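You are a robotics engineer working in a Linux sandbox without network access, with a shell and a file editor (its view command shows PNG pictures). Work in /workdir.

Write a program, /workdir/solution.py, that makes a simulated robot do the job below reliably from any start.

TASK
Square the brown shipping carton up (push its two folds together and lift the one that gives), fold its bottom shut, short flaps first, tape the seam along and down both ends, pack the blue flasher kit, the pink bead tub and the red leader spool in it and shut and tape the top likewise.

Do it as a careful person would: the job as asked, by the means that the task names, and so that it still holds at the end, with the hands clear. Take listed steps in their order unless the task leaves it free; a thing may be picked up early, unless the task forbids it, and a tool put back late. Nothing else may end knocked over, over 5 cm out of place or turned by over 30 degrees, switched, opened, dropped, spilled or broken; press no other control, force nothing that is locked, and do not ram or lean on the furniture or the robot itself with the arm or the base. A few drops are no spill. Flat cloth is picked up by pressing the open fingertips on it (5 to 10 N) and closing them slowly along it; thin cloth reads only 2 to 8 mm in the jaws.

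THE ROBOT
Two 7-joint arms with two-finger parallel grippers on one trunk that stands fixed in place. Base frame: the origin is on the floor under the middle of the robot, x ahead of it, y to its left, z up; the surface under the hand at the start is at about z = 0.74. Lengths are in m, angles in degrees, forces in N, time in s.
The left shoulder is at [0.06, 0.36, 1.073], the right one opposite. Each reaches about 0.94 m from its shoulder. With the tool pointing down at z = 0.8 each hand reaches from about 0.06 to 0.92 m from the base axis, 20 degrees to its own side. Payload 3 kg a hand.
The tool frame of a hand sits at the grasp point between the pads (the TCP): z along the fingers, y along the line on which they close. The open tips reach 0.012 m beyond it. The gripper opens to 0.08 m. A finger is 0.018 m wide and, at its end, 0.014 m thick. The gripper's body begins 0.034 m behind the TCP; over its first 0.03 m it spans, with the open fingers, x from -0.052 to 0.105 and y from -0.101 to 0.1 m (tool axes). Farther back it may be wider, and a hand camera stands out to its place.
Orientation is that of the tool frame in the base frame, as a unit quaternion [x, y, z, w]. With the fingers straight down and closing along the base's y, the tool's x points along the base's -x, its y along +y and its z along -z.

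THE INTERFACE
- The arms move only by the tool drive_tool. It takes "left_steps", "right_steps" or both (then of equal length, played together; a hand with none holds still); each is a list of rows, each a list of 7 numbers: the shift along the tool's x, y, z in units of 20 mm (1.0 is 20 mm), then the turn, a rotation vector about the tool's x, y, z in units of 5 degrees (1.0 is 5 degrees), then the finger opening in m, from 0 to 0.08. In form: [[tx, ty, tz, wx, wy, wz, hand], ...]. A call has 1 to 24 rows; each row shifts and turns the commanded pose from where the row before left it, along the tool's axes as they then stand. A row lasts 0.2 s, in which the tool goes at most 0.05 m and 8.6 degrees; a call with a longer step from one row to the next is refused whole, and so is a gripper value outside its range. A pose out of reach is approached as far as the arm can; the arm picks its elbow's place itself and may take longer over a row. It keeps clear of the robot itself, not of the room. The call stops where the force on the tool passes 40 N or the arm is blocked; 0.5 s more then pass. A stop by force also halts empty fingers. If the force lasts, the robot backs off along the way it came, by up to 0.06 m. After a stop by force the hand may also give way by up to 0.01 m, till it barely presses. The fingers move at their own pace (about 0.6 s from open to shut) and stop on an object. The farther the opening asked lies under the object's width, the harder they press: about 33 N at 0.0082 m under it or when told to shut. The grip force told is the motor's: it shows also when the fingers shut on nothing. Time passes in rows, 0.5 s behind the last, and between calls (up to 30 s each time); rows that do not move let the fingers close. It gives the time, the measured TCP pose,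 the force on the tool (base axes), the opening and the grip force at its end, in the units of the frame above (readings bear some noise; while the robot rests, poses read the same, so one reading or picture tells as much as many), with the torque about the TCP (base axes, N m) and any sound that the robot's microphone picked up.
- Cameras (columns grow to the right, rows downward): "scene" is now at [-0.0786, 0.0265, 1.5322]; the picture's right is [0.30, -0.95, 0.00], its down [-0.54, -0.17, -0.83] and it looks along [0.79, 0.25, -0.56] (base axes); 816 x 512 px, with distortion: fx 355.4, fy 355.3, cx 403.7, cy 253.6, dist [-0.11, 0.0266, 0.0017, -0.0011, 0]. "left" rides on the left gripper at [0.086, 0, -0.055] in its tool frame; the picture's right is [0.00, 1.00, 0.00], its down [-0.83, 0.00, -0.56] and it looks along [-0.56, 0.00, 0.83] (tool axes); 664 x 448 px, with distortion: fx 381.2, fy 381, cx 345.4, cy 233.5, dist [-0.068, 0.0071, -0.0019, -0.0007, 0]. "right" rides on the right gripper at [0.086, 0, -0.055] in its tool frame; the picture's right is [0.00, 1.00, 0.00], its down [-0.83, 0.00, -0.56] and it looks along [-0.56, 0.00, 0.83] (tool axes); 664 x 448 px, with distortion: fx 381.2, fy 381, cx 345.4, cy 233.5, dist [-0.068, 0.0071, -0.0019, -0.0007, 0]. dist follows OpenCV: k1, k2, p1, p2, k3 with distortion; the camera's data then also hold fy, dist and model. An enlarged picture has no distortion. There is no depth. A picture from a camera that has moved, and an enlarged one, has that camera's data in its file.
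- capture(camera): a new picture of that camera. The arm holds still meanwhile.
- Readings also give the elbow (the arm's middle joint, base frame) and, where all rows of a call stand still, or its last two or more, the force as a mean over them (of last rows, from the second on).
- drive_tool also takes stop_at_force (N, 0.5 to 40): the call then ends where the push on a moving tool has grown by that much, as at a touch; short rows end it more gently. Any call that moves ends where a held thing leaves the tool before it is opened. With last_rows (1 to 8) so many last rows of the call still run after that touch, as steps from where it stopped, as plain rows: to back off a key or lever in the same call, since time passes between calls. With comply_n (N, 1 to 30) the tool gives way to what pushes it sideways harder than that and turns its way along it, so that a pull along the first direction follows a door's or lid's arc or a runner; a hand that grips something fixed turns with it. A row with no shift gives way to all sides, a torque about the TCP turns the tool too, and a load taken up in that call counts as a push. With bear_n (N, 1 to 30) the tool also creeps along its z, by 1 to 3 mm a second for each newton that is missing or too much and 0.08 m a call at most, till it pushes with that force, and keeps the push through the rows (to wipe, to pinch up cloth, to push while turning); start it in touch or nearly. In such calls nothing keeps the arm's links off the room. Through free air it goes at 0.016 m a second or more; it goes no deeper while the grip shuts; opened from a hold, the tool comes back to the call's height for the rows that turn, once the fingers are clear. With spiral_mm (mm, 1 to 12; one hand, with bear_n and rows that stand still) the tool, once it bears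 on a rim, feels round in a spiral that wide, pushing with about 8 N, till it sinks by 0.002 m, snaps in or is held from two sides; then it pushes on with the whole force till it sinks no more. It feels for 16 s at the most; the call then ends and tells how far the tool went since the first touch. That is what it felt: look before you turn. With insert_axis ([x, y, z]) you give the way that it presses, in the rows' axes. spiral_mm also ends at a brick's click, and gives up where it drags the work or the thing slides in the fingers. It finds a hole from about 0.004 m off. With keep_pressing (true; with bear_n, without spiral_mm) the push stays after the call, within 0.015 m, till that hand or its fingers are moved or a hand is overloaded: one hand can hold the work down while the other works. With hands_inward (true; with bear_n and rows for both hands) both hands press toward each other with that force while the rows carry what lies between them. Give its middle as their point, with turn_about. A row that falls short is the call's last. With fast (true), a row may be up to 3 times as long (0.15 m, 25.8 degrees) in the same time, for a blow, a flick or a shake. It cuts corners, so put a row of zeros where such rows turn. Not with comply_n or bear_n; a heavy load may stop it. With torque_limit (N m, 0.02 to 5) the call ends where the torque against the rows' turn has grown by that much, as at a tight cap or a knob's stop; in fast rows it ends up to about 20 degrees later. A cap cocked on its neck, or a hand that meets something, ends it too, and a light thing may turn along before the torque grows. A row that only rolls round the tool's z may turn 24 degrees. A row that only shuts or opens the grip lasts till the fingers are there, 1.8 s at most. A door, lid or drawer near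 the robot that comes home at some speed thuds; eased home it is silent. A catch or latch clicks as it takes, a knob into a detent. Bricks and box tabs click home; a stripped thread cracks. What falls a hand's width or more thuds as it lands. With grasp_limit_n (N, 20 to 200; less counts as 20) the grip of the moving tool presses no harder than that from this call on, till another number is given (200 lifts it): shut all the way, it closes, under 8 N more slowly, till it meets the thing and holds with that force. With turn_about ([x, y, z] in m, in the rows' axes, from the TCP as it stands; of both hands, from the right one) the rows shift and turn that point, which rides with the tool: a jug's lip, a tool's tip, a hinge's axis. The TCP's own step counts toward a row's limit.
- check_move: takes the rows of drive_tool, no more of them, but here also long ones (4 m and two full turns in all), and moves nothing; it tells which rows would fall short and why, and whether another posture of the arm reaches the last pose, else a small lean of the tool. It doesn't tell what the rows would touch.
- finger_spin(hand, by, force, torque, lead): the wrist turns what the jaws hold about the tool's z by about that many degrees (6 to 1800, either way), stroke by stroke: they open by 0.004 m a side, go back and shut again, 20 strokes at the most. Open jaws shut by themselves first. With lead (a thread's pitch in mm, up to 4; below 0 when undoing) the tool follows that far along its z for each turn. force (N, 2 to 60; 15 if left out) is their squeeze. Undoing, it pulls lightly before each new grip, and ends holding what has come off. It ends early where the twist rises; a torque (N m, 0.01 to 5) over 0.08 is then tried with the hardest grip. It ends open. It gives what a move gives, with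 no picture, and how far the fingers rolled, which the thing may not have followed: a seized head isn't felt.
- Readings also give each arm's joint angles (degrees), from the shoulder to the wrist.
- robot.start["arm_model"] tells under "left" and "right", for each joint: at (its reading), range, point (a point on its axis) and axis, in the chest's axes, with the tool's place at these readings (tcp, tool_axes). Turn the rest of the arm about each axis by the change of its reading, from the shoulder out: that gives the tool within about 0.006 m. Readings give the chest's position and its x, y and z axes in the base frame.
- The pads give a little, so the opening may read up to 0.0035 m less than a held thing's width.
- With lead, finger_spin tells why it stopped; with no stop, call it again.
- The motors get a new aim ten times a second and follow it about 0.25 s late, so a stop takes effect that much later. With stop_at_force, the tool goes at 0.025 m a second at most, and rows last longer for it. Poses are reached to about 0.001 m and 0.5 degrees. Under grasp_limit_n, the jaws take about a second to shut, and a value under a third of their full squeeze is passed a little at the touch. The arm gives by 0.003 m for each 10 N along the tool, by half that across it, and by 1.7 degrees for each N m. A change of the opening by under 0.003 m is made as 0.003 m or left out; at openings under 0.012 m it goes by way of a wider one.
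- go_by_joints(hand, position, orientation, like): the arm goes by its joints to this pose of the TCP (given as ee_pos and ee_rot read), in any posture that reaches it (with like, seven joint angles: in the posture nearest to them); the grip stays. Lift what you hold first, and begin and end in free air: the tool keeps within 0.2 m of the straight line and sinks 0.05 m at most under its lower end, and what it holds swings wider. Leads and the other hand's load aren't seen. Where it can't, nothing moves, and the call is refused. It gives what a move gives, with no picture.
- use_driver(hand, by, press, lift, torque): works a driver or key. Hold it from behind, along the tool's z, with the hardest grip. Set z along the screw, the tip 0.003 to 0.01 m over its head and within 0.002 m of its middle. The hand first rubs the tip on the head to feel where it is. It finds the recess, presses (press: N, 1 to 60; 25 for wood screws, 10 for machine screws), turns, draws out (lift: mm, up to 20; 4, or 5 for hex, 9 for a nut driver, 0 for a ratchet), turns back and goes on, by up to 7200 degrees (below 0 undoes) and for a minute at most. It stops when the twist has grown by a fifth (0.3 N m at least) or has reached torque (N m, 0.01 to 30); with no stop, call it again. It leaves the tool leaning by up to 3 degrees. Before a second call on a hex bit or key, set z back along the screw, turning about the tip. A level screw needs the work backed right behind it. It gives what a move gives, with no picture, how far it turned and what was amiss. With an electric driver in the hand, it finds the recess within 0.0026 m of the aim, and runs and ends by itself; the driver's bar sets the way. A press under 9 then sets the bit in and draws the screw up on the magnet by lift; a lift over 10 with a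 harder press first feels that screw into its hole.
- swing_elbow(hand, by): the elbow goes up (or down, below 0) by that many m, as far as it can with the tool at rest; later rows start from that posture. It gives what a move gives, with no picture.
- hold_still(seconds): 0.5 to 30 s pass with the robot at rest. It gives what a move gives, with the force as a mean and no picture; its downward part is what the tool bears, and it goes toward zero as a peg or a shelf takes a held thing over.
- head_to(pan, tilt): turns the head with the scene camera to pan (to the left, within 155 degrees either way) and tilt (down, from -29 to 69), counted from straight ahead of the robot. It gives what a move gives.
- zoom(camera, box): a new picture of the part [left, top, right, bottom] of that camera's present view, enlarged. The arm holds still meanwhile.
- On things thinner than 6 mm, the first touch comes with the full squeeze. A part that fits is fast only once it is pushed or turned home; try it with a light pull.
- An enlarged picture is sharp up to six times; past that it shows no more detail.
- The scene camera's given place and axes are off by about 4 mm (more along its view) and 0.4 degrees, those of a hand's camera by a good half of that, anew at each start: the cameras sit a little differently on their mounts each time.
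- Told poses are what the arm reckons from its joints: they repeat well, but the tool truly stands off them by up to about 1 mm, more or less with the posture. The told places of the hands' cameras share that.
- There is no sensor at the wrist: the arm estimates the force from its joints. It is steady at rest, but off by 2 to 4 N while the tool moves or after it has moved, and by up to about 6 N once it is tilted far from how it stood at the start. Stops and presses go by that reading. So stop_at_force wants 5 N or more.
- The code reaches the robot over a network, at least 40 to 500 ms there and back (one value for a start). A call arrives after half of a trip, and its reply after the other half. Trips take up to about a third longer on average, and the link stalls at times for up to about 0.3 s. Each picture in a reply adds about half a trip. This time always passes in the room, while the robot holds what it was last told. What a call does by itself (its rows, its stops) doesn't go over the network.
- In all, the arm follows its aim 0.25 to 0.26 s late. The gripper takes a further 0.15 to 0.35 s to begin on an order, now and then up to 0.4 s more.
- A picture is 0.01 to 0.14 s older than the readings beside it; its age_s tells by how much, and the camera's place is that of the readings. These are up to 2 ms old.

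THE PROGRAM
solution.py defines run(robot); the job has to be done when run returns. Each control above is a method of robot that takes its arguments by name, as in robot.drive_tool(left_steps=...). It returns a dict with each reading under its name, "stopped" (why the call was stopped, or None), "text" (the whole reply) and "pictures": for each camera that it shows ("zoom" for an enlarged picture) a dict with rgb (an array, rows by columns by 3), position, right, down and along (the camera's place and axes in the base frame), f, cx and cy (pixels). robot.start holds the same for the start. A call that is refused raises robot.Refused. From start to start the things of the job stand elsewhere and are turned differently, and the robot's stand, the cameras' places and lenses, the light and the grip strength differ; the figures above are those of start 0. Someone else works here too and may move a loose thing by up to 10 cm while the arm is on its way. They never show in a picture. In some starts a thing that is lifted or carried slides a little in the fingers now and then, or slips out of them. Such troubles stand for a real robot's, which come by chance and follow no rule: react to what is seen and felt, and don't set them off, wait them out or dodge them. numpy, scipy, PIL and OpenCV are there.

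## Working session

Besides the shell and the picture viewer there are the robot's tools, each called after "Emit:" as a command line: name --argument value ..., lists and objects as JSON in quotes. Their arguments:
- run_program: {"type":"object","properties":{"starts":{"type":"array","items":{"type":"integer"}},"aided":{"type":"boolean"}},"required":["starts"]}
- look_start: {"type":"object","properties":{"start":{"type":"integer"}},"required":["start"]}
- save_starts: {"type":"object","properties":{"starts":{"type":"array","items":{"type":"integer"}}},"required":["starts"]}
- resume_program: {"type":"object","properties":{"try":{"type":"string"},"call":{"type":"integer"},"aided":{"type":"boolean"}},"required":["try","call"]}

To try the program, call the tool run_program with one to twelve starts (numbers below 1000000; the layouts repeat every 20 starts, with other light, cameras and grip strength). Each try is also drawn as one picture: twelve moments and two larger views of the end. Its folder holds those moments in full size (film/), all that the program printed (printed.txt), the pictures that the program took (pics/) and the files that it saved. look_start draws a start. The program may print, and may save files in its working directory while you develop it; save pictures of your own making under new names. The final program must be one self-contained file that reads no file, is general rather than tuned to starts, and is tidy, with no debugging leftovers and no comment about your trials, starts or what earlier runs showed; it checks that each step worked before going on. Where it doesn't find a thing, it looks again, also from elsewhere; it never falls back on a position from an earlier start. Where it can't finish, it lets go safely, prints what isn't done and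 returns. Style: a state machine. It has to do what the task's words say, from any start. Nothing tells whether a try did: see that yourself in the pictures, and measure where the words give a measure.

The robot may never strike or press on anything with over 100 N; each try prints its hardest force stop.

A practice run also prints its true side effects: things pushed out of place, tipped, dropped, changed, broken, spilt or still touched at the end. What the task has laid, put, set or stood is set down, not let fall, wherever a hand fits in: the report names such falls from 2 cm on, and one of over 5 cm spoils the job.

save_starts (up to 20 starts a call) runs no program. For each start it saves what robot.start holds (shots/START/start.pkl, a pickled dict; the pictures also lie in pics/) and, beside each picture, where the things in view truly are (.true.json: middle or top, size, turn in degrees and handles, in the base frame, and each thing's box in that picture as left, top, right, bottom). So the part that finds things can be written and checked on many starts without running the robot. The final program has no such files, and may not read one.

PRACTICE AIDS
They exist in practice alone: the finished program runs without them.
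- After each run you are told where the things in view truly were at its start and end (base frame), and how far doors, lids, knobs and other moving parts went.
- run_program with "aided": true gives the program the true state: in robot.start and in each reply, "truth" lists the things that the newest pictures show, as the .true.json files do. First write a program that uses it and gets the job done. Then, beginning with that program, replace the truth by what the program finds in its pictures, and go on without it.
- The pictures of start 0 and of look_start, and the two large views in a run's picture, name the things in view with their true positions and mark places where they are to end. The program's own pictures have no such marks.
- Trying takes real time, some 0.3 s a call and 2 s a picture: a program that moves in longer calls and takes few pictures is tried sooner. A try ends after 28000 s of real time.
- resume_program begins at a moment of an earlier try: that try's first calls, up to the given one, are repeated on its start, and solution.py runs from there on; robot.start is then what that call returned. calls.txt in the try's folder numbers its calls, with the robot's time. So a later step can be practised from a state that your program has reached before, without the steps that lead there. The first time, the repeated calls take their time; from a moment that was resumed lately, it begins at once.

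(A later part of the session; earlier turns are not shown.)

```bash
cd /workdir; cat src/c_skills.py
```

```text
# ---------------------------------------------------------------- handling the carton

def steps(start, end, size):
    """Values from just after start to end, at most size apart."""
    return np.linspace(start, end, math.ceil(abs(end - start) / size) + 1)[1:]


def raised(pose, by):
    return (pose[0] + by * Z, *pose[1:])


def press(arms, hand, pose, force, deepest=0.02):
    """Lower the hand along pose(depth) until it bears down with that force; tells the depth."""
    depth, free = 0.0, min(arms.force(hand)[2], 3)
    while (missing := force + free - arms.force(hand)[2]) > 1.5:
        depth += min(0.005, missing / 3000)
        if depth > deepest:
            raise Trouble("there is nothing to press on")
        arms.move(hand, pose(depth), step=0.003)
    return depth


def grasp(arms, hand, pose, width, force):
    """Go gently down around a thing of that width and shut the fingers on it."""
    arms.move(hand, (*raised(pose, 0.04), min(0.08, width + 0.03)))
    if arms.move(hand, pose, step=0.005, stop_at_force=10):
        raise Trouble("something is under the fingers")
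    arms.grip(hand, 0.0, grasp_limit_n=force)
    arms.wait(0.7)
    if abs(arms.width(hand) - width) > 0.006:
        arms.grip(hand, min(0.08, arms.width(hand) + 0.02))
        raise Trouble("the fingers did not shut on what they should")


def drag(arms, flat, end):
    """Press the open fingertips of both hands on the flat carton and draw it to another place."""
    def on(side, z, place=flat):
        return place(0.115 * side - INNER_W, 0, 0.024 + z), tool(-Z, side * place.u), 0.07

    arms.both(on, [0.13])
    arms.both(on, [0.012], step=0.025)
    arms.both(on, [0], step=0.003)
    depth = {side: press(arms, hand, lambda d: on(side, -d), 6) for hand, side in SIDE.items()}
    arms.both(lambda s, k: on(s, -depth[s], flat.toward(end, k)), steps(0, 1, 0.06))
    arms.both(partial(on, place=end), [0.06])


def upper_crease(tube, angle):
    """The inside of the lying carton's upper right crease, when its short walls stand at that angle."""
    return tube(-INNER_L - 2 * INNER_W * cos(angle), 0, BOARD + 2 * INNER_W * sin(angle))


def corner_at(tube, point, tilt):
    """The open right hand across the creases, with the tip of its right finger at a point."""
    R = tool(leaning(tube.u, tilt), -tube.w)
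    return point - R @ [0, -0.0175, 0.012], R, 0.035


def open_carton(arms, flat, skew, higher):
    """Push the two folds together, lift the right one and take it past square, so that the walls stay upright.

    The folds only give when the fingertips push on them at the height of their creases.
    """
    u = flat.u

    def on_fold(side, angle, gap=None, z=0.0):
        inward = np.interp(angle, [8, 30, 84], [0.011, 0.004, 0.002]) if gap is None else -gap
        if side < 0:
            return corner_at(flat, upper_crease(flat, angle) + inward * u + (z + higher + np.interp(angle, [2, 8], [0, 0.002])) * Z, 10)
        R = tool(leaning(-u, np.interp(angle, [40, 58, 80], [7, 18, 33])), u)
        return flat(INNER_L - inward, 0, z + np.interp(angle, [40, 58, 80], [0.0048, 0.009, 0.016])) - R @ [-0.009, 0, 0.012], R, 0.04

    def on_top(angle, depth):
        return corner_at(flat, upper_crease(flat, angle) + 0.002 * u + (0.002 - depth) * Z, 4)

    start = skew if skew > 8 else 2
    arms.both(lambda s, z: on_fold(s, start, 0.012, z), [0.13, 0.04])
    if arms.both(lambda s, z: on_fold(s, start, 0.012, z), [0], step=0.007, stop_at_force=12):
        raise Trouble("the carton is under the fingers")
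    arms.both(on_fold, [start], step=0.003)
    arms.go(right=on_fold(-1, max(start, 8)), step=0.003)
    arms.both(on_fold, [a for a in (*steps(8, 34, 1.5), *steps(34, 84, 2.5)) if a > start])
    arms.go(right=on_top(84, 0), turn=2)
    depth = press(arms, "right", lambda d: on_top(84, d), 18)
    arms.go(left=[arms.shifted("left", 0.02 * u + 0.04 * Z), (flat(0.22, 0.03, 0.25), tool(-Z, u))])
    bend(arms, on_top, depth, 84, 133.5)


def bend(arms, on_top, depth, start, peak):
    """Take the walls to the peak angle with the hand that presses on the top, and let them come back."""
    def eased(angle):
        return on_top(angle, depth - np.interp(abs(angle - 90), [12, 32], [0, 0.005]))

    arms.go(right=[eased(a) for a in steps(start, peak, 3)])
    arms.wait(5)
    arms.go(right=[on_top(a, depth - 0.012) for a in steps(peak, 90, 4)])
    arms.go(right=arms.shifted("right", 0.08 * Z))


def square_up(arms, tube, skew, peak):
    """Bend the lying carton's walls to the peak angle by pressing on its top."""
    def on_top(angle, depth):
        return corner_at(tube, upper_crease(tube, angle) + (0.01 if peak > 90 else 0.165) * tube.u + (0.005 - depth) * Z, 0)

    arms.go(right=on_top(skew, -0.1))
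    arms.go(right=on_top(skew, 0), step=0.025)
    depth = press(arms, "right", lambda d: on_top(skew, d), 16)
    bend(arms, on_top, depth, skew, peak)


def pinch(side, middle, u, half, tilt, lean):
    """Shut fingers on an end wall, tipped toward it by tilt; lean turns the hand about the line between the hands."""
    w, out = np.cross(u, Z), side * u
    R = tool(leaning(w, lean) * cos(tilt) - out * sin(tilt), -w * cos(lean) - Z * sin(lean))
    return tip_on(R, middle + half * out, out) + 0.014 * sin(tilt) * leaning(w, lean), R, 0.0


def carry(arms, hold, beside, shares):
    """Take the carton by its end walls and move it: hold(side, share of the way, half gap) tells the hands' poses.

    The hands come from, and go to, just over beside(side, share).
    """
    tight = OUT_L - 0.0025
    arms.both(lambda s, _: raised(beside(s, 0), 0.07), [0])
    arms.both(lambda s, _: hold(s, 0, 0.128), [0])
    arms.both(lambda s, _: hold(s, 0, tight), [0], step=0.004)
    arms.both(lambda s, k: raised(hold(s, k, tight), min(0.002, 0.03 * k)), shares)
    arms.both(lambda s, _: hold(s, 1, tight), [0], step=0.002)
    arms.both(lambda s, _: hold(s, 1, 0.128), [0], step=0.005)
    arms.both(lambda s, _: raised(beside(s, 1), 0.07), [0])


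def tip_over(arms, grip, edge, end, turn, lean):
    """Tip the carton by a quarter turn over one of its lower edges, which glides to end meanwhile."""
    def hold(side, share, half):
        place = edge.toward(end, share)
        Q = rot(Z, azimuth(place.u) - azimuth(edge.u)) @ rot(edge.u, turn * share)
        return pinch(side, place.at + Q @ (grip - edge.at), place.u, half, 65, lean - turn * share)

    carry(arms, hold, partial(hold, half=0.16), steps(0, 1, 0.03))


def slide(arms, box, end, hinge):
    """Turn and slide the carton with its upper flaps folded in."""
    def hold(side, share, half, nearer=0.0):
        place = box.toward(end, share)
        return pinch(side, place(0, 0.035 - nearer, hinge - 0.012), place.u, half, *((24, 20) if side > 0 else (18, -38)))

    carry(arms, hold, lambda side, share: hold(side, share, 0.132, 0.05 if side > 0 else 0), steps(0, 1, 0.05))


def flap_push(R, crease, out, angle, radius, clear=0.0):
    """Shut fingers on the outside of a flap that stands at angle (inward from upright) on its crease."""
    normal = out * cos(angle) + Z * sin(angle)
    point = crease + radius * (Z * cos(angle) - out * sin(angle)) + (BOARD / 2 + clear) * normal
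    return tip_on(R, point, normal), R, 0.0


def fold_short_flaps(arms, box, hinge):
    """Fold both short flaps in together, and well past level, so that they spring back less."""
    def push(side, angle, clear=0.0):
        R = tool(leaning(-side * box.u, np.interp(angle, [60, 90, 115], [45, 55, 45])), -box.w)
        return flap_push(R, box(side * HALF_L, -0.006 * side, hinge - SHORT_DROP), side * box.u, angle,
                         np.interp(angle, [60, 90, 115], [0.06, 0.042, 0.034]), clear)

    arms.both(lambda s, _: (push(s, 0, 0.03)[0] + 0.07 * Z, *push(s, 0)[1:]), [0])
    arms.both(lambda s, _: push(s, 0, 0.012), [0])
    arms.both(push, [0, *steps(0, 60, 4)])
    arms.both(push, steps(60, 118, 4))
    arms.wait(5)
    arms.both(lambda s, a: push(s, a, 0.003), steps(118, 50, 6))
    arms.go(arms.shifted("left", 0.09 * Z + 0.05 * box.u), arms.shifted("right", 0.09 * Z - 0.05 * box.u))


def fold_long_flaps(arms, box, hinge, angles):
    """The right hand turns the far long flap in by its end, which also keeps the carton in place.

    The left hand holds the short flaps down until they are under that flap, and then folds the near one.
    """
    def by_end(angle, opening=0.0, back=0.0):
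        up = Z * cos(angle) - box.w * sin(angle)
        R = tool(box.u * sin(80) - up * cos(80), up)
        return box(-0.1, HALF_W, hinge) + 0.055 * up - back * R[:, 2], R, opening

    def on_short_flaps(z, w=0.003):
        R = tool(leaning(box.w, 20), box.w)
        return box(0, w, hinge + z) - R @ [-0.009, 0, 0.012], R, 0.08

    def near(angle, clear=0.0):
        return flap_push(tool(leaning(box.w, 20), box.u), box(-0.02, -HALF_W, hinge), -box.w, angle, 0.063, clear)

    def far(angle, clear=0.0):
        return flap_push(tool(leaning(box.u, 55), box.u), box(-0.09, HALF_W, hinge), box.w, angle, 0.06, clear)

    outside, start = np.clip(angles, -16, 38) - [10, 0]
    arms.go([on_short_flaps(0.2), on_short_flaps(0.11)], [raised(by_end(start, 0.06, 0.08), 0.08), by_end(start, 0.06, 0.05)])
    arms.go(right=by_end(start, 0.06), step=0.015)
    arms.grip("right", 0.0, grasp_limit_n=25)
    arms.wait(0.7)
    if arms.width("right") < 0.0008:
        raise Trouble("the fingers missed the far flap")
    arms.go(left=on_short_flaps(0.04))
    arms.go(left=on_short_flaps(-0.0075), step=0.006)
    arms.go(right=[by_end(a) for a in steps(start, 42, 4)])
    arms.go(left=on_short_flaps(0.008), step=0.005)
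    arms.go(left=[on_short_flaps(0.033, -0.002), on_short_flaps(0.12, -0.05)])
    arms.go(right=[by_end(a) for a in steps(42, 60, 4)])
    arms.go(left=[raised(near(outside, 0.012), 0.06), near(outside, 0.012)])
    arms.go(left=[near(a) for a in steps(outside, 45, 4)])
    arms.go(left=[*(near(a) for a in steps(45, 90, 4)), near(90, -0.004)])
    arms.go(right=[by_end(a) for a in steps(60, 42, 6)])
    arms.grip("right", 0.025)
    arms.go(right=by_end(42, 0.025, 0.04), step=0.015)
    arms.go(right=[raised(by_end(42, 0.0, 0.04), 0.05), raised(far(30, 0.005), 0.02), far(30, 0.005)])
    arms.go(right=[far(a) for a in steps(30, 90, 5)])
    arms.wait(5)
    arms.both(lambda s, a: (near if s > 0 else far)(a, 0.003), steps(90, 36, 6))
    arms.go(arms.shifted("left", 0.1 * Z - 0.03 * box.w), arms.shifted("right", 0.1 * Z - 0.05 * box.u))


def long_flap_hand(box, side):
    """Axes and outward direction for working both long flaps at once: the left hand has the near one."""
    return tool(leaning(-side * box.u, 20), side * box.u), -side * box.w


def spread_long_flaps(arms, box, hinge):
    """Bend both long flaps outward, so that a hand fits into the carton."""
    def push(side, angle, clear=0.0):
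        R, out = long_flap_hand(box, side)
        normal = -out * cos(angle) + Z * sin(angle)
        point = box(0.025 * side, 0, hinge) + out * HALF_W + 0.06 * (Z * cos(angle) + out * sin(angle))
        return tip_on(R, point + (BOARD / 2 + clear) * normal, normal), R, 0.0

    arms.both(lambda s, _: (push(s, 0, 0.008)[0] + 0.07 * Z, *push(s, 0)[1:]), [0])
    arms.both(lambda s, _: push(s, 0, 0.008), [0])
    arms.both(push, steps(-4, 40, 4))
    arms.both(push, steps(40, 92, 4))
    arms.wait(4)
    arms.both(lambda s, a: push(s, a, 0.003), steps(92, 30, 6))
    arms.go(arms.shifted("left", 0.1 * Z), arms.shifted("right", 0.1 * Z))


def raise_long_flaps(arms, box, hinge):
    """Push the spread long flaps back by their edges, until they stay about upright."""
    def push(side, angle, clear=0.0):
        R, out = long_flap_hand(box, side)
        edge = box(0.025 * side, 0, hinge) + out * (HALF_W + FLAP * sin(angle)) + Z * FLAP * cos(angle)
        return edge + out * (0.016 + clear) - 0.014 * Z - 0.012 * R[:, 2], R, 0.0

    arms.both(lambda s, _: (push(s, 65, 0.008)[0] + 0.1 * Z, *push(s, 0)[1:]), [0])
    arms.both(lambda s, _: push(s, 65, 0.008), [0])
    arms.both(push, steps(65, 0, 4))
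    arms.both(lambda s, a: push(s, a, 0.004), steps(0, 40, 6))
    arms.go(arms.shifted("left", 0.08 * Z), arms.shifted("right", 0.08 * Z))


# ---------------------------------------------------------------- taping

def gun_axes(gun):
    return rot(Z, azimuth(gun.u))


GUN_HOLD = tool(leaning(X, 18), -X)  # the handle rests against the hand camera, so that the nose cannot droop
ELBOW_OUT = (-45, 55, 65, 65, 20, 110, 75)  # joint angles that keep the right arm away from the left one as it begins to tape


def gun_grasp(gun, z=0.0):
    return gun(z=GUN_HEIGHT + z) + gun_axes(gun) @ GUN_GRIP, gun_axes(gun) @ GUN_HOLD


def over_gun(gun, z):
    """The open hand upright over the handle, where its camera shows both handle and roll."""
    return gun_grasp(gun, z)[0], gun_axes(gun) @ DOWN, 0.08


def take_gun(arms, gun, lift):
    grasp(arms, "right", gun_grasp(gun), GUN.width, 200)
    arms.go(right=gun_grasp(gun, lift), step=0.03)


def lay_gun(arms, end, lift, via):
    arms.go(right=[arms.shifted("right", max(0, gun_grasp(end, lift)[0][2] - arms.aim["right"][0][2]) * Z),
                   gun_grasp(via, lift), gun_grasp(end, 0.015)], step=0.03, turn=6)
    arms.go(right=gun_grasp(end), step=0.005)
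    arms.grip("right", 0.05)
    arms.go(right=gun_grasp(end, 0.15))


def tape_seam(arms, box, hinge, firmer=0.0):
    """Roll the tape up one end wall, along the seam and down the other end wall, and cut it there.

    The roller is pressed on the walls by twisting the hand. A weak grip yields to that, so it has to go on twisting.
    """
    top, t, length = hinge + BOARD / 2, -box.u, 2 * OUT_L
    in_hand = GUN_ROLLER - GUN_GRIP
    twist = np.interp(arms.reading["right_grip_force"], [21, 26, 32], [15, 6, 0]) + firmer

    def gun(along, z, lean, twisted=0.0, aside=0.0):
        """The roller's middle from the seam's start; lean tips the handle back."""
        G = tool(box.w, t * sin(lean) - Z * cos(lean))
        return box(OUT_L - along, aside, top + z) - G @ in_hand, rot(box.w, -twisted) @ G @ GUN_HOLD, 0.0

    def roll(*path, step=0.005, turn=2.0):
        arms.sounds.clear()
        arms.go(right=[gun(*p) for p in path], step=step, turn=turn)

    def on_both_flaps(z, opening):
        return box(-0.03, 0, top + 0.012 + z), tool(-Z, rot(Z, -10) @ t), opening

    def on_near_flap(z):
        R = tool(rot(box.w, -12) @ leaning(box.w, 27), -box.w)
        return box(0, -0.06, top + z) - R @ [0.009, 0, 0.012], R, 0.0

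    arms.go_by_joints("right", *gun(0.01, 0.25 - top, 0, 0, 0.17)[:2], like=ELBOW_OUT)
    arms.go(left=[on_both_flaps(0.2, 0.06), on_both_flaps(0.11, 0.06)])
    arms.go(left=on_both_flaps(0.06, 0.06))
    arms.go(left=on_both_flaps(0.02, 0.06), step=0.008)
    arms.go(left=[on_both_flaps(0.008, 0.035), on_both_flaps(-0.012, 0.035)], step=0.003)
    arms.go(right=[gun(0.01, 0.25 - top, 0, 0, 0.17), gun(-0.04, 0.03, 4, 0, 0.03), gun(-0.03, -TAPE_DOWN, 4)], step=0.03, turn=6)
    roll((-0.008, -TAPE_DOWN, 4), (-0.008, -TAPE_DOWN, 4, 3 + 0.4 * twist), (-0.008, 0.002, 4, 3.5 + twist), step=0.004, turn=1)
    clear = ROLLER_RADIUS + 0.006 + 0.0006 * twist
    roll((-0.008, clear - 0.008, 4, 3), (0.008, clear, 4))
    depth = press(arms, "right", lambda d: gun(0.008, clear - d, 4), 11, 0.03)
    in_hand = in_hand + (clear - depth - 0.0075) * X  # the gun does not always sit alike in the fingers
    roll((0.03, 0.008, 0))
    p, R = arms.aim["left"]
    arms.go(left=[(p + 0.045 * Z, R), (p + 0.06 * Z - 0.09 * box.w, R), on_near_flap(0.04), on_near_flap(0.008)])
    arms.go(left=on_near_flap(-0.006), step=0.003)
    arms.raise_elbow("right")  # this turns the shoulder's housing out of the handle's way
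    roll((0.12, 0.008, -10), (length - 0.03, 0.0065, -45), (length - 0.005, 0.006, -60), step=0.007, turn=4)
    wall, low = length + ROLLER_RADIUS - 0.004, -TAPE_DOWN + 0.0004 * twist
    roll((length + 0.005, 0.006, -60), (length + 0.014, 0.002, -60), (wall, -0.006, -60), (wall, -0.006, -60, -2 - 0.5 * twist), turn=1)
    roll((wall, low, -60, -2.5 - twist), step=0.004)
    for lean in (-50, -46, -42, -38, -34):
        roll((wall, low, lean, -2 - twist), turn=4)
        if "snap" in arms.sounds:
            break
    roll((wall, low, lean), (length + 0.05, -0.04, -35), step=0.01, turn=4)
    arms.go(on_near_flap(0.14), gun(length + 0.03, 0.05, -20, 0, 0.05), step=0.03, turn=6)


# ---------------------------------------------------------------- packing

PACK_TILT = 25
CARRY_HEIGHT = 0.21


def item_grasp(model, at, toward, z=0.0):
    """The left hand on a thing, tipped toward its camera's side so that the camera clears the carton's rim."""
    R = tool(leaning(toward, PACK_TILT), toward)
    offset = 0.014 if model.radius > model.width / 2 else 0.0
    tips = 0.018 if model.stance == "rolling" else model.height - 0.017
    return at + offset * toward + (tips + z) * Z - 0.012 * R[:, 2], R


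def grasp_directions(seen, views):
    """The ways to turn the hand for a thing, those with the most room for the fingers, the hand and the wrist first."""
    at, half = seen.place.at, seen.model.width / 2
    taken = ~bare_table(views) & (plan_view(views, MAT, 0)[1] > 0) & (GRID[..., 0] > table_corner(views)[0])
    tall = cv2.morphologyEx(taken.astype(np.uint8), cv2.MORPH_OPEN, np.ones((15, 15)))

    def cost(toward):
        hand = Place(at, toward)
        fingers = within(hand, (-0.02, 0.02), (-half - 0.026, half + 0.026)) & ~within(hand, (-1, 1), (-half - 0.008, half + 0.008))
        body = within(hand, (-0.09, 0.02), (-0.11, 0.11)) | within(hand, (-0.17, 0.1), (-0.05, 0.05))
        return 4 * taken[fingers].mean() + 4 * tall[body].mean() + (wrap(azimuth(toward) - 170) / 180) ** 2

    turns = range(0, 360, 15 if seen.model.stance == "upright" else 180)
    return sorted((heading(seen.pose[2] + turn) for turn in turns), key=cost)


def lower_item(arms, model, at, toward):
    """Carry the thing in the left hand to a point, lower it until it rests, let it go and lift the hand out."""
    def above(z):
        return item_grasp(model, at, toward, z)

    high = above(TABLE + CARRY_HEIGHT - at[2])
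    arms.go(left=[arms.shifted("left", max(0, high[0][2] - arms.aim["left"][0][2]) * Z), high], step=0.03)
    arms.go(left=above(0.08), step=0.015)
    arms.go(left=above(-0.003), step=0.005, stop_at_force=7)
    arms.grip("left", min(0.08, model.width + 0.016))
    arms.go(left=raised(high, 0.03), step=0.02)
```

```bash
cd /workdir; cat src/d_job.py; cat src/x_dev.py; cat mk.sh
```

```text
# ---------------------------------------------------------------- the job

class Bench:
    """Where each part of the job is done. It follows from the table's corner and from how far right the things to pack lie."""

    def __init__(self, front, right, things):
        y = np.clip(things - 0.28, -0.25, -0.11)
        work_y = max(y, np.interp(front, [0.295, 0.395], [-0.22, -0.16]))
        self.flat = Place(spot(max(front + 0.15, 0.46), y), Y)
        self.work = Place(spot(max(front + 0.12, 0.45), work_y), Y)
        self.laid = Place(spot(max(front + 0.229, 0.579), work_y), Y)
        self.taping = Place(spot(np.interp(front, [0.245, 0.395], [0.42, 0.525]), np.interp(front, [0.345, 0.395], [-0.205, -0.18])),
                            heading(np.interp(front, [0.245, 0.395], [45, 28])))
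        self.gun = Place(spot(max(front + 0.15, 0.4), max(min(y - 0.45, -0.61), right + 0.05)), heading(-20))
        self.lane = max(front + 0.16, 0.425)  # the x at which the gun passes between the robot and the things at the back


class Job:
    """A state machine. Each state looks whether its aim is reached; if so it names the next state, if not it acts and comes again."""

    MOST_VISITS = 9
    MOST_STRIPS = 3
    SLOTS = dict(zip(ITEMS, (-0.002, -0.03, 0.03)))  # across the carton; the round things go on top of the kit

    def __init__(self, robot):
        self.arms = Arms(robot)
        self.eyes = Eyes(self.arms)
        self.earlier = [View(camera, picture) for camera, picture in robot.start["pictures"].items()]
        self.undone = ["square the carton up", "fold the bottom shut", "tape the bottom", *(f"pack the {name}" for name in ITEMS),
                       "fold the top shut", "tape the top", "put the tape gun back"]
        self.up = "bottom"         # the carton's side that is being shut
        self.strips = 0            # of tape on that side
        self.floor = 0.004         # the height in the carton at which the next thing comes to rest
        self.bench = self.gun = self.gun_home = None
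        self.put_down = {}         # for each hand, how it gets rid of what it holds
        self.visits = Counter()
        self.retries = 0           # earlier visits to the present state

    def run(self):
        state = self.survey
        while state:
            key = state.__name__, self.up, sum(step.startswith("pack") for step in self.undone)
            self.retries = self.visits[key]
            self.visits[key] += 1
            try:
                if self.retries >= self.MOST_VISITS:
                    raise Stuck(f"{state.__name__} keeps failing")
                state = state()
            except Trouble as trouble:
                print(f"{state.__name__}: {trouble}")
                self.let_go()
            except Stuck as reason:
                print(f"Giving up: {reason}")
                self.let_go()
                state = self.return_gun if self.gun_home and state != self.return_gun else None
        print("Not done: " + "; ".join(self.undone) if self.undone else "The carton is packed and taped.")

    # ------------------------------------------------------------ shared by the states

    def done(self, step):
        self.undone = [s for s in self.undone if s != step]

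    def let_go(self):
        """Get the hands clear, an empty one first; a hand that holds something sets it down."""
        arms = self.arms
        loaded = [hand for hand in HANDS if arms.holds(hand)]
        self.withdraw([hand for hand in HANDS if hand not in loaded])
        for hand in loaded:
            with suppress(Trouble):
                self.eyes.stand_back(next(h for h in HANDS if h != hand))
                self.put_down[hand]()
            with suppress(Trouble):
                if arms.holds(hand):
                    arms.move(hand, arms.shifted(hand, (TABLE + 0.02 - arms.aim[hand][0][2]) * Z), step=0.005, stop_at_force=8)
            self.withdraw([hand])

    def withdraw(self, hands):
        """Open the fingers a little if they are on something, and draw the hands back along them and up."""
        arms = self.arms
        for hand in hands:
            with suppress(Trouble):
                if arms.opening[hand] == 0 and arms.width(hand) > 0.0008:
                    arms.grip(hand, min(0.08, arms.width(hand) + 0.02))
                arms.move(hand, arms.shifted(hand, -0.03 * arms.aim[hand][1][:, 2]), step=0.015)
        arms.rise(hands)

    def carton(self, *stances):
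        return self.eyes.find("carton", [CARTON[stance] for stance in stances or [self.up]])

    def confirm(self, hand, seen, hover):
        """Look at a thing from just above it, for someone may have moved it meanwhile; tells where it is."""
        self.arms.move(hand, hover)
        now = sight(seen.model, [self.eyes.capture(hand, 3)], seen.pose)
        if now.fit < 0.55 or np.linalg.norm(now.place.at - seen.place.at) > 0.025:
            raise Trouble("the thing is no longer where it was")
        return now.place

    def find_gun(self):
        self.arms.go(right=over_gun(Place(self.gun(-0.03), self.gun.u), 0.22))
        views = [self.eyes.capture("right", 2)]
        if (seen := sight(GUN, views, [*self.gun.at[:2], azimuth(self.gun.u)])).fit < 0.7:
            seen = search([GUN], views) or self.eyes.find("tape gun", [GUN])
        self.gun = seen.place
        return seen

    def pick_gun(self, seen, lift):
        self.gun = self.confirm("right", seen, [over_gun(seen.place, z) for z in (0.18, 0.085)])
        self.gun_home = self.gun_home or self.gun
        self.put_down["right"] = partial(lay_gun, self.arms, self.gun, lift, self.gun)
        take_gun(self.arms, self.gun, lift)

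    def move_gun(self, seen, end):
        """Carry the gun just over the table, along its front edge."""
        self.pick_gun(seen, 0.015)
        via = Place(spot(self.bench.lane, np.clip(self.gun_home.at[1] - 0.015, *sorted((self.gun.at[1], end.at[1])))), heading(-10))
        lay_gun(self.arms, end, 0.015, via)
        self.gun = end

    # ------------------------------------------------------------ states

    def survey(self):
        self.eyes.mounts = dict.fromkeys(CAMERAS, np.zeros(6))
        self.eyes.calibrate(self.carton("lying"), self.earlier)
        corner = table_corner(self.eyes.views + self.earlier)
        things = [self.eyes.find(name, models) for name, models in ITEMS.items()]
        self.gun = self.eyes.find("tape gun", [GUN]).place
        self.bench = Bench(*corner, min(np.vstack(seen.model.bodies(seen.pose))[:, 1].min() for seen in things))
        self.eyes.middle = self.bench.work.at
        return self.make_room

    def make_room(self):
        seen = self.find_gun()
        if seen.place.near(self.bench.gun, 0.03, 15):
            return self.draw_out
        self.move_gun(seen, self.bench.gun)
        return self.make_room

    def draw_out(self):
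        flat = self.carton("lying").place
        if flat.near(self.bench.flat, 0.025, 8 if self.retries < 4 else 12):
            return self.open_up
        drag(self.arms, flat, self.bench.flat)
        return self.draw_out

    def open_up(self):
        seen = self.carton("lying")
        if seen.skew > 55:
            return self.square
        if seen.skew < 10 and not seen.place.near(self.bench.flat, 0.04, 12):
            return self.draw_out
        open_carton(self.arms, seen.place, seen.skew, (0, 0.0012, -0.0008)[self.retries % 3])
        return self.open_up

    def square(self):
        seen = self.carton("lying")
        if abs(seen.skew - 90) < (2.5 if self.retries < 4 else 5):
            return self.stand_up
        if seen.skew <= 55:
            return self.open_up
        square_up(self.arms, seen.place, seen.skew, min(134, 124 + 2 * (90 - seen.skew)) if seen.skew < 90 else 76)
        return self.square

    def stand_up(self):
        seen = self.carton("lying", "bottom")
        if seen.model.stance == "bottom":
            self.done("square the carton up")
            return self.fold_short
        if abs(seen.skew - 90) > 5:
            return self.square
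        tube, work = seen.place, self.bench.work
        tip_over(self.arms, tube(-0.135 * cos(seen.skew) / sin(seen.skew), -0.035, 0.135), tube.shifted(WALL / 2 + FLAP - 0.001),
                 work.shifted(-OUT_W), 90, 10)
        return self.stand_up

    def fold_short(self):
        fold_short_flaps(self.arms, self.carton().place, HINGE[self.up])
        if min(self.carton().short_flaps) < 20:
            raise Trouble("a short flap did not stay folded")
        return self.fold_long

    def fold_long(self):
        seen = self.carton()
        if min(seen.long_flaps) > 38:
            self.done(f"fold the {self.up} shut")
            return self.turn_for_tape
        if min(seen.long_flaps) < -30:
            raise_long_flaps(self.arms, seen.place, HINGE[self.up])
        else:
            fold_long_flaps(self.arms, seen.place, HINGE[self.up], seen.long_flaps)
        return self.fold_long

    def turn_for_tape(self):
        box = self.carton().place
        if box.near(self.bench.taping, 0.025, 7):
            return self.tape
        slide(self.arms, box, self.bench.taping, HINGE[self.up])
        return self.turn_for_tape

    def tape(self):
        box = self.carton().place
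        if not box.near(self.bench.taping, 0.03, 9):
            return self.turn_for_tape
        seen = self.find_gun()
        if not seen.place.near(self.bench.gun, 0.08, 30):
            self.move_gun(seen, self.bench.gun)
            return self.tape
        self.pick_gun(seen, 0.24)
        self.put_down["right"] = partial(lay_gun, self.arms, self.gun, HINGE[self.up] + 0.225, self.gun)
        tape_seam(self.arms, box, HINGE[self.up], 5 * self.strips)
        self.strips += 1
        return self.lay_gun_aside

    def lay_gun_aside(self):
        if self.arms.holds("right"):
            self.gun = self.bench.gun
            lay_gun(self.arms, self.gun, 0.24, self.gun)
        elif not (seen := self.find_gun()).place.near(self.bench.gun, 0.04, 20):
            self.move_gun(seen, self.bench.gun)
        else:
            return self.turn_back
        return self.lay_gun_aside

    def turn_back(self):
        box, end = self.carton().place, self.bench.work
        if self.up == "top":
            end = Place(spot(end.at[0], max(end.at[1], self.gun_home.at[1] + 0.27)), Y)
        if box.near(end, 0.025, 7):
            return self.check_tape
        slide(self.arms, box, end, HINGE[self.up])
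        return self.turn_back

    def check_tape(self):
        box = self.carton().place
        if max(tape_gaps(self.eyes.views, box, HINGE[self.up])) > 0.007:
            if self.strips >= self.MOST_STRIPS:
                raise Stuck("the tape does not stick all along")
            print(f"check_tape: the tape on the {self.up} has a gap")
            return self.turn_for_tape
        self.done(f"tape the {self.up}")
        self.strips = 0
        return self.lay_down if self.up == "bottom" else self.return_gun

    def lay_down(self):
        seen = self.carton("bottom", "side")
        if seen.model.stance == "side":
            return self.set_upright
        tip_over(self.arms, seen.place(0, 0.055, 0.16), seen.place.shifted(-OUT_W), self.bench.laid, -90, -78)
        return self.lay_down

    def set_upright(self):
        seen = self.carton("side", "top")
        if seen.model.stance == "top":
            self.up = "top"
            return self.spread
        tip_over(self.arms, seen.place(0, 0.033, 0.135), seen.place.shifted(-WALL / 2 - BOARD / 2), self.bench.work.shifted(OUT_W), -90, -70)
        return self.set_upright

    def spread(self):
        seen = self.carton()
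        if max(seen.long_flaps) < -35:
            return self.pack
        spread_long_flaps(self.arms, seen.place, HINGE["top"])
        return self.spread

    def pack(self):
        name = next((name for name in ITEMS if f"pack the {name}" in self.undone), None)
        if not name:
            return self.fold_short
        arms, box, models = self.arms, self.carton().place, ITEMS[name]
        if not (seen := search(models, self.eyes.views)):
            arms.go(left=item_grasp(models[0], box.at, -box.w, 0.25))
            if shows_inside(self.eyes.capture("left"), box, models[0].marks):
                self.done(f"pack the {name}")
                self.floor = 0.004 + models[0].height
                return self.pack
            seen = self.eyes.find(name, models)
        model, at = seen.model, seen.place.at
        arms.go(left=(at - 0.05 * X + 0.25 * Z, DOWN))
        views = [*self.eyes.views, self.eyes.capture("left")]
        for toward in grasp_directions(seen, views)[:6]:
            hover = [(*item_grasp(model, at, toward, z), 0.08) for z in (0.2, 0.045)]
            if arms.reaches("left", [*hover, item_grasp(model, at, toward)]):
                break
        else:
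            raise Stuck(f"the {name} is out of reach")
        place = self.confirm("left", seen, hover)
        if model.stance != "upright":
            toward = place.u * np.sign(place.u @ toward)
        self.put_down["left"] = partial(lower_item, arms, model, place.at, toward)
        grasp(arms, "left", item_grasp(model, place.at, toward), model.width, 20)
        slot = self.SLOTS[name]
        lower_item(arms, model, box(0, slot, self.floor), box.w * np.sign(slot))
        view, bodies = self.eyes.capture("left"), model.bodies([*box(0, slot)[:2], azimuth(box.w)])
        if shows_inside(view, box, model.marks) or coverage(view, [b + self.floor * Z for b in bodies], model.colours) > 0.6:
            self.done(f"pack the {name}")
            self.floor = max(self.floor, 0.004 + model.height) if name == next(iter(ITEMS)) else self.floor
        return self.pack

    def return_gun(self):
        seen = self.find_gun()
        if not seen.place.near(self.gun_home, 0.02, 10):
            self.move_gun(seen, self.gun_home)
            return self.return_gun
        self.done("put the tape gun back")
        self.arms.rise()
        return None


def run(robot):
    Job(robot).run()


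# ---------------------------------------------------------------- development only
import pickle, base64, traceback, time, sys
np.set_printoptions(precision=3, suppress=True, linewidth=220)
CN = 'brown shipping carton'
LOG = open('log.txt', 'w'); STATES = open('states.txt', 'w')
D = dict(n=0, truth={}, fresh=set(), job=None)
STATE_NAMES = 'survey make_room draw_out open_up square stand_up fold_short fold_long turn_for_tape tape lay_gun_aside turn_back check_tape lay_down set_upright spread pack return_gun'.split()
STOP_AT = None; RESUME = None


def log(*a):
    print(*a, file=LOG, flush=True)


_print = print
def print(*a, **k):
    _print(*a, **k)
    if 'file' not in k: log('!!', D['n'], *a)


def brief(names=None):
    s = []
    for n in sorted(D['fresh']):
        t = D['truth'][n]
        if 'now' in t and abs(t['now']) > 2.5 and n[22:] not in ('back wall', 'right wall'): s.append(''.join(w[0] for w in n.split()[3:]) + '=%.0f' % t['now'])
        elif n == CN: s.append('C%s y%.0f t%.0f' % (t['centre'], t['yaw'], t['tilt']))
        elif n in (*ITEMS, 'red tape gun'): s.append('%s%s y%.0f t%.0f' % (n.split()[-1], t['centre'], t['yaw'], t['tilt']))
    return ' '.join(s)


_call = Arms.call
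def call(self, name, **kw):
    k = len(self.sounds); D['n'] += 1
    r = _call(self, name, **kw)
    if r.get('truth'):
        D['fresh'] |= {t['name'] for t in r['truth']}; D['truth'].update({t['name']: t for t in r['truth']})
    if self.sounds[k:] or name in ('drive_tool', 'go_by_joints', 'swing_elbow') and any(f.name in ('tape_seam', 'lay_gun') for f in traceback.extract_stack()):
        log('    ', D['n'], where(), ''.join(s[0] if s in ('rip', 'snap') else ' %s ' % s for s in self.sounds[k:]), self.force('right').round(0), 'g%.0f' % self.reading['right_grip_force'], np.round(self.reading['right_joint angles']).astype(int))
    if name in ('drive_tool', 'go_by_joints', 'swing_elbow', 'hold_still'):
        for l in r['text'].split('\n'):
            if l.strip() and not re.match(r'(t|left_.*|right_.*|chest .*|head pan, tilt|heard): ', l) and 'out of reach' not in l and 'joints allow' not in l and not l.startswith(('stopped', 'truth', 'truly')): log('!!', D['n'], where(), 'SAID', l[:200])
    if name != 'swing_elbow' and 'out of reach' in r['text'] or r.get('stopped') or 'fall short' in r['text']:
        log('  stop', D['n'], where(), (r.get('stopped') or '')[:110], [l[:150] for l in r['text'].split('\n') if 'out of reach' in l or 'fall short' in l], self.force('left').round(0), self.force('right').round(0), self.pose('left')[0], self.pose('right')[0])
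    return r
Arms.call = call


def where():
    return '/'.join('%s:%d' % (f.name, f.lineno) for f in traceback.extract_stack() if f.name not in ('call', 'go', 'move', 'both', 'where', 'run', 'wrapped', 'roll') and f.filename == where.__code__.co_filename)


def show(s):
    return s and '%s %s %.2f' % (s.model.stance, (s.pose * np.r_[1000, 1000, np.ones(len(s.pose) - 2)]).round(0).astype(int), s.fit)


_search, _confirm_sight = search, sight
def search(models, views):
    t = time.process_time(); D['inner'] = True; s = _search(models, views); D['inner'] = False
    log('  seen', D['n'], show(s), '%.0fs' % (time.process_time() - t)); return s
def sight(model, views, pose):
    s = _confirm_sight(model, views, pose)
    if not D.get('inner'): log('  close', D['n'], show(s), brief())
    return s
_gaps = tape_gaps
def tape_gaps(*a):
    g = _gaps(*a); log('  gaps', np.array(g)); return g


def pack_state(job, name):
    pl = lambda p: p and (p.at.tolist(), p.u.tolist())
    return base64.b64encode(pickle.dumps(dict(state=name, mounts={c: m.tolist() for c, m in job.eyes.mounts.items()}, undone=job.undone, up=job.up, strips=job.strips, floor=job.floor,
        bench=D.get('bench'), gun=pl(job.gun), home=pl(job.gun_home), opening=job.arms.opening))).decode()


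_bench = Bench.__init__
def bench_init(self, *a):
    D['bench'] = [float(v) for v in a]; log('  bench', np.array(a)); _bench(self, *a)
Bench.__init__ = bench_init


def wrap_state(name):
    f = getattr(Job, name)
    def wrapped(self):
        if RESUME and name == 'survey':
            d = pickle.loads(base64.b64decode(RESUME)); pl = lambda p: p and Place(*map(np.array, p))
            self.eyes.mounts = {c: np.array(m) for c, m in d['mounts'].items()}; self.undone, self.up, self.strips, self.floor = d['undone'], d['up'], d['strips'], d['floor']
            self.bench = Bench(*d['bench']); self.gun, self.gun_home = pl(d['gun']), pl(d['home']); self.eyes.middle = self.bench.work.at; self.arms.opening = d['opening']
            return getattr(self, d['state'])
        if D['fresh']: log('  true', brief()); D['fresh'] = set()
        log('--', name, self.up, 'call', D['n'], 't %.0f' % self.arms.reading['t'])
        _print(D['n'], name, pack_state(self, name), file=STATES, flush=True)
        if STOP_AT and STOP_AT == (name, self.up): return None
        return f(self)
    wrapped.__name__ = name
    setattr(Job, name, wrapped)
for _n in STATE_NAMES: wrap_state(_n)


class Proxy:
    def __init__(self, robot):
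        self.r = robot; self.start = dict(robot.hold_still(seconds=0.5)); self.start['pictures'] = {}; D['n'] += 1
    def __getattr__(self, k): return getattr(self.r, k)


def run(robot):
    Job(Proxy(robot) if RESUME else robot).run()
    log('  true', brief())

#!/bin/bash
# mk.sh final | mk.sh dev ['python lines'] [run_dir call]
cd /workdir; cat src/a_motion.py src/b_vision.py src/c_skills.py src/d_job.py > solution.py
if [ "$1" = dev ]; then cat src/x_dev.py >> solution.py; echo "$2" >> solution.py
  if [ -n "$3" ]; then echo "RESUME = '$(grep "^$4 " runs/$3/states.txt | tail -1 | cut -d' ' -f3)'" >> solution.py; fi
fi
python3 -c "
import ast;ast.parse(open('solution.py').read())"; python3 -m pyflakes solution.py 2>/dev/null | head
```

```bash
cd /workdir; ls runs | tail -20; ls runs/080_start28 runs/080_start28/pics | head -80; cat runs/080_start28/printed.txt; cat dev/seq.py; cat dev/ed.py; cat lg.sh; ls dev
```

```text
075_start6
075_start7
075_start9
076_start11
076_start12
076_start14
076_start15
076_start16
076_start9
077_start9
078_start9
079_start17
079_start19
079_start2
080_start21
080_start23
080_start24
080_start28
080_start30
080_start38
runs/080_start28:
calls.txt
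film
film.png
pics
printed.txt
solution.py

runs/080_start28/pics:
000_left.json
000_left.png
000_right.json
000_right.png
000_scene.json
000_scene.png
002_scene.json
002_scene.png
007_left.json
007_left.png
008_right.json
008_right.png
009_zoom.json
009_zoom.png
012_right.json
012_right.png
014_right.json
014_right.png
028_right.json
028_right.png
033_left.json
033_left.png
034_right.json
034_right.png
035_zoom.json
035_zoom.png
051_left.json
051_left.png
052_right.json
052_right.png
053_zoom.json
053_zoom.png
079_left.json
079_left.png
080_right.json
080_right.png
081_zoom.json
081_zoom.png
096_left.json
096_left.png
097_right.json
097_right.png
099_zoom.json
099_zoom.png
113_left.json
113_left.png
114_right.json
114_right.png
115_zoom.json
115_zoom.png
146_left.json
146_left.png
147_right.json
147_right.png
148_zoom.json
148_zoom.png
161_left.json
161_left.png
162_right.json
162_right.png
163_zoom.json
163_zoom.png
165_right.json
165_right.png
167_right.json
167_right.png
181_left.json
181_left.png
182_right.json
182_right.png
183_zoom.json
tape: stopped (right hand): the held thing left the tool; the commanded pose is now the measured one
Giving up: the tape gun is nowhere to be seen
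Giving up: the tape gun is nowhere to be seen
Not done: tape the bottom; pack the blue flasher kit; pack the pink bead tub; pack the red leader spool; fold the top shut; tape the top; put the tape gun back
"""seq.py run first last [cams] [cols]: the pictures of a run between two calls."""
import sys; from rp import *
run,a,b=sys.argv[1],int(sys.argv[2]),int(sys.argv[3]); cams=sys.argv[4] if len(sys.argv)>4 else 'zoom'; n=int(sys.argv[5]) if len(sys.argv)>5 else 4
only=[int(c) for c in sys.argv[6:]]
ims=[]; w=1320//n
for c,f in pics(run).items():
    if (c in only if only else a<=c<=b and f[:-4].split('_')[-1] in cams):
        im=cv2.resize(cv2.imread(f),(w,int(w*0.65)),interpolation=cv2.INTER_AREA); cv2.putText(im,str(c),(4,16),0,0.55,(0,255,255),2); ims.append(im)
grid(ims,n)
def sub(f,*pairs):
    f='/workdir/src/'+f; s=open(f).read()
    for a,b in pairs:
        assert s.count(a)==1,(s.count(a),a)
        s=s.replace(a,b)
    open(f,'w').write(s)
#!/bin/bash
# compact log of runs: only states, troubles and oddities
for r in /workdir/runs/$1*; do echo "== ${r##*/}"; awk '
$1=="--"{printf " %s",$2; if($2=="tape"||$2=="pack")printf "@%s",$5; next}
$1=="seen"{f=$(NF-1); if($3=="None")printf "(None)"; else if(f<0.72)printf "(%s %s)",$3,f; next}
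$1=="close"{match($0,/\] [0-9.]+/); printf "(c%s)",substr($0,RSTART+2,RLENGTH-2); next}
$1=="stop"&&/lower_item.*as was asked/{next}
$1=="!!"||$1=="stop"{if($1=="stop"&&++ns>6)next; printf "\n   %s",substr($0,1,330); next}
$1=="gaps"||$1=="bench"{printf " %s",$0; next}
/thud|crack|tear|knock/{printf "\n   %s\n",substr($0,1,160)}
END{print ""}' $r/log.txt; done
base.py
bk.py
c1.py
c2.py
c3.py
c4.py
c5.py
c6.py
cam.py
col.py
col2.py
e1.py
e2.py
e3.py
ed.py
edge.py
fake.py
g1.py
g2.py
g3.py
g4.py
g5.py
k10.py
k11.py
k12.py
k13.py
k14.py
k15.py
k16.py
k17.py
k18.py
k2.py
k3.py
k4.py
k5.py
k6.py
k7.py
k8.py
k9.py
kin.py
lay.py
meas.py
mont.py
rp.py
s1.py
scr.py
screen.py
seq.py
showlook.py
sl.py
sq.py
v1.py
v10.py
v11.py
v12.py
v13.py
v14.py
v15.py
v2.py
v3.py
v4.py
v5.py
v6.py
v7.py
v8.py
v9.py
vt.py
```

```bash
cd /workdir; sed -n 120,175p runs/080_start28/calls.txt | cut -c1-200
```

```text
120 238.0 s zoom
121 244.6 s drive_tool
122 245.8 s drive_tool
123 247.3 s drive_tool
124 251.9 s drive_tool
125 252.9 s drive_tool
126 254.3 s drive_tool
127 256.2 s drive_tool
128 257.7 s drive_tool
129 259.4 s go_by_joints
130 263.1 s go_by_joints
131 263.2 s capture
132 263.3 s capture
133 263.4 s zoom
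134 270.1 s drive_tool
135 270.1 s capture
136 271.8 s drive_tool
137 271.8 s capture
138 273.3 s drive_tool
139 275.7 s drive_tool
140 277.3 s drive_tool
141 278.5 s hold_still
142 280.9 s drive_tool
143 285.3 s go_by_joints
144 286.5 s drive_tool
145 287.6 s drive_tool
146 288.8 s drive_tool
147 289.7 s go_by_joints
148 294.8 s go_by_joints
149 294.9 s capture
150 295.0 s capture
151 295.1 s zoom
152 300.2 s drive_tool
153 300.3 s capture
154 301.6 s drive_tool
155 304.2 s go_by_joints
156 304.3 s capture
157 304.4 s capture
158 304.5 s zoom
159 308.5 s go_by_joints
160 310.1 s go_by_joints
161 310.1 s capture
162 310.2 s capture
163 310.3 s zoom
164 314.2 s go_by_joints
165 317.1 s go_by_joints
166 317.1 s capture
167 317.2 s capture
168 317.3 s zoom
169 321.0 s drive_tool
170 322.7 s drive_tool
171 326.5 s drive_tool
172 326.6 s capture
173 327.7 s drive_tool
174 329.9 s go_by_joints
175 332.5 s go_by_joints
```

```bash
cd /workdir; ls runs/080_start28/pics/*.png | sed 's/.*\///' | tr '\n' ' '; cat dev/rp.py; ls runs/080_start28/film
```

```text
000_left.png 000_right.png 000_scene.png 002_scene.png 007_left.png 008_right.png 009_zoom.png 012_right.png 014_right.png 028_right.png 033_left.png 034_right.png 035_zoom.png 051_left.png 052_right.png 053_zoom.png 079_left.png 080_right.png 081_zoom.png 096_left.png 097_right.png 099_zoom.png 113_left.png 114_right.png 115_zoom.png 146_left.png 147_right.png 148_zoom.png 161_left.png 162_right.png 163_zoom.png 165_right.png 167_right.png 181_left.png 182_right.png 183_zoom.png 185_right.png 189_left.png 190_right.png 191_zoom.png 194_left.png 195_right.png 196_zoom.png 199_left.png 200_right.png 201_zoom.png 206_right.png 210_left.png 211_right.png 212_zoom.png 216_left.png 217_right.png 218_zoom.png 221_left.png 222_right.png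 223_zoom.png """Pictures of a run, by call number."""
import json,re,base64
from vt import *
def pics(run):
    d='/workdir/runs/'+run; fs=[f for f in sorted(glob.glob(d+'/pics/*.png'),key=lambda f:int(f.split('/')[-1].split('_')[0])) if not f.split('/')[-1].startswith('000')]
    calls=[int(l.split()[0]) for l in open(d+'/calls.txt') if re.search(r's (capture|zoom)',l)]
    assert len(fs)==len(calls),(len(fs),len(calls))
    return dict(zip(calls,fs))
def states(run):
    return [(int(l.split()[0]),l.split()[1],pickle.loads(base64.b64decode(l.split()[2]))) for l in open('/workdir/runs/'+run+'/states.txt')]
def view(run,call,shrink=1,cache={}):
    if run not in cache: cache[run]=pics(run),states(run)
    P,S=cache[run]; f=P[call]; p=json.load(open(f[:-4]+'.json')); p['rgb']=cv2.imread(f)[:,:,::-1]
    cam=f[:-4].split('_')[-1].replace('zoom','scene'); v=View(cam,p,shrink)
    K=np.array([[p['f'],0,p['cx']],[0,p.get('fy',p['f']),p['cy']],[0,0,1]]); v.rgb=cv2.resize(cv2.undistort(np.ascontiguousarray(p['rgb']),K,np.array(p.get('dist',[0]*5),float)),tuple(v.size),interpolation=cv2.INTER_AREA)
    return v.remounted(np.array(S[-1][2]['mounts'][cam]))
def overlay(v,model,pose,size=None):
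    im=v.rgb[:,:,::-1].copy()
    for b in model.bodies(pose):
        if v.local(b)[:,2].min()>0.02: cv2.polylines(im,[cv2.convexHull(v.project(b).astype(np.float32)).astype(int)],True,(255,255,0),1)
    e=edge_points(model,v,np.array(pose,float),4)
    if e:
        i,j,s,n,off,seen=e; c=np.vstack(model.bodies(pose)); at=v.project(c[i]+s[:,None]*(c[j]-c[i]))
        for a,o,k in zip(at,off,seen): cv2.circle(im,tuple(a.astype(int)),2,(0,255,0) if k and abs(o)<2.5 else (255,0,255),-1)
    return cv2.resize(im,size or (664,448),interpolation=cv2.INTER_AREA)
def grid(ims,n,out='/tmp/a.png'):
    while len(ims)%n: ims.append(ims[0]*0)
    cv2.imwrite(out,np.vstack([np.hstack(ims[k:k+n]) for k in range(0,len(ims),n)]))

def closes(run):
    """(call, model, true pose) of the close looks in a run's log."""
    out=[]; lines=open('/workdir/runs/'+run+'/log.txt').read().split('\n'); k=0; state=''
    for l in lines:
        if l.startswith('--'): state=l.split()[1]
        if l.startswith('  close'):
            m=re.match(r'  close (\d+) (\D+?) \[(.*?)\]',l); p=np.array(m[3].split(),float); best=None
            for n,c,y in re.findall(r'(kit|tub|spool|gun)\[(.*?)\] y(-?\d+)',l):
                c=np.array(c.split(','),float); d=np.linalg.norm(c[:2]*1000-p[:2])
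                if not best or d<best[0]: best=d,n,np.array([*c[:2],float(y)])
            if not best: continue
            M=GUN if best[1]=='gun' else [x for n,ms in ITEMS.items() if n.endswith(best[1]) for x in ms if x.stance==m[2]][0]
            out.append((int(m[1]),best[1],M,best[2]))
    return out
00_0s.png
01_18s.png
02_45s.png
03_65s.png
04_82s.png
05_110s.png
06_136s.png
07_174s.png
08_208s.png
09_246s.png
10_304s.png
11_352s.png
```

View /workdir/runs/080_start28/film.png

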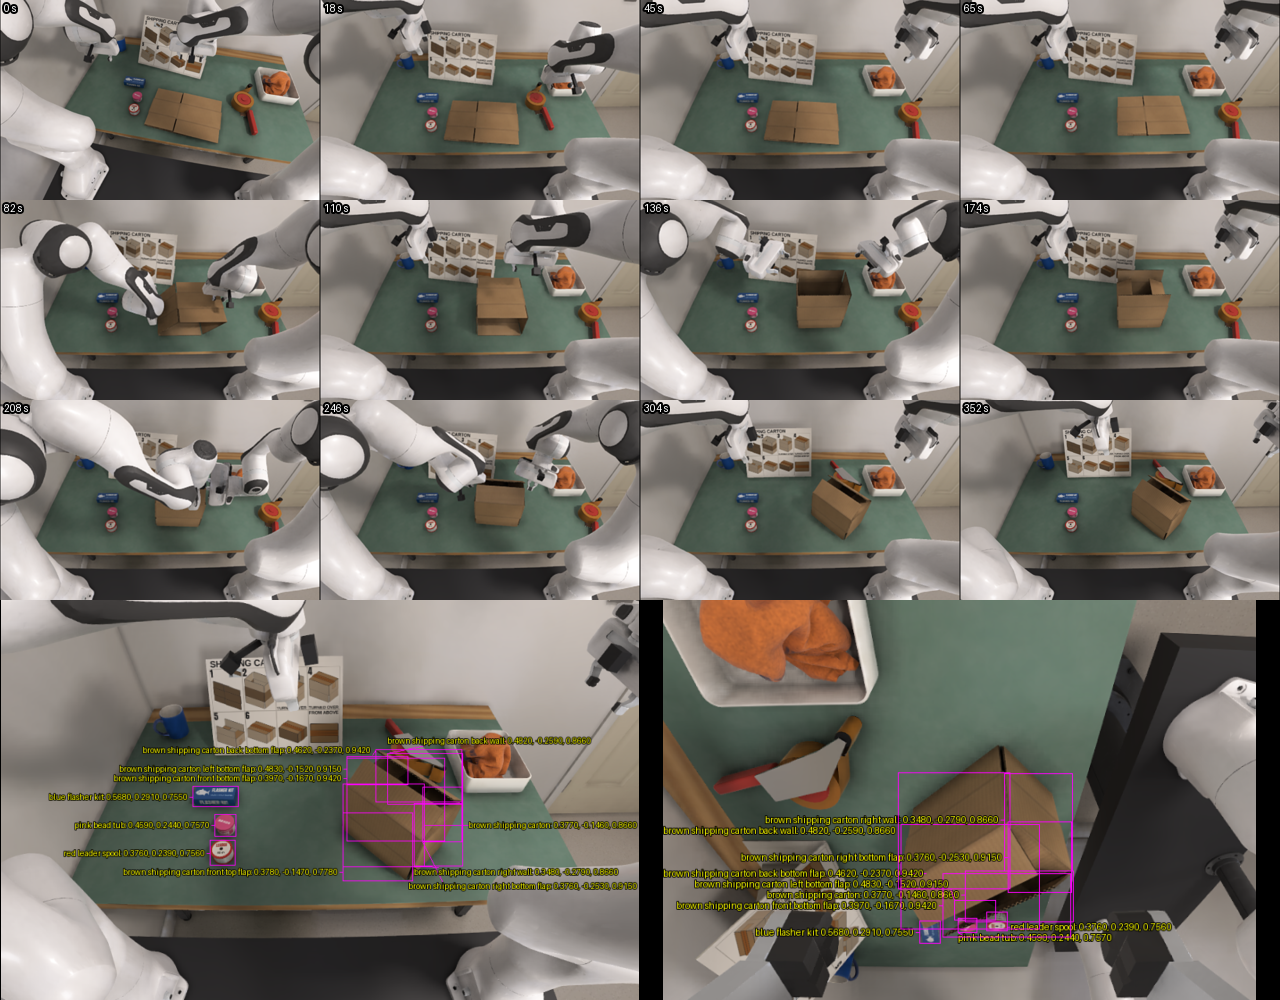

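```bash
cd /workdir; python3 -c "
import cv2,numpy as np
d='runs/080_start28/pics/'
ims=[cv2.resize(cv2.imread(d+f),(660,445)) for f in ['182_right.png','190_right.png','183_zoom.png','195_right.png','165_right.png','167_right.png']]
cv2.imwrite('/tmp/a.png',np.vstack([np.hstack(ims[k:k+2]) for k in (0,2,4)]))
"
```

```text
(no output)
```

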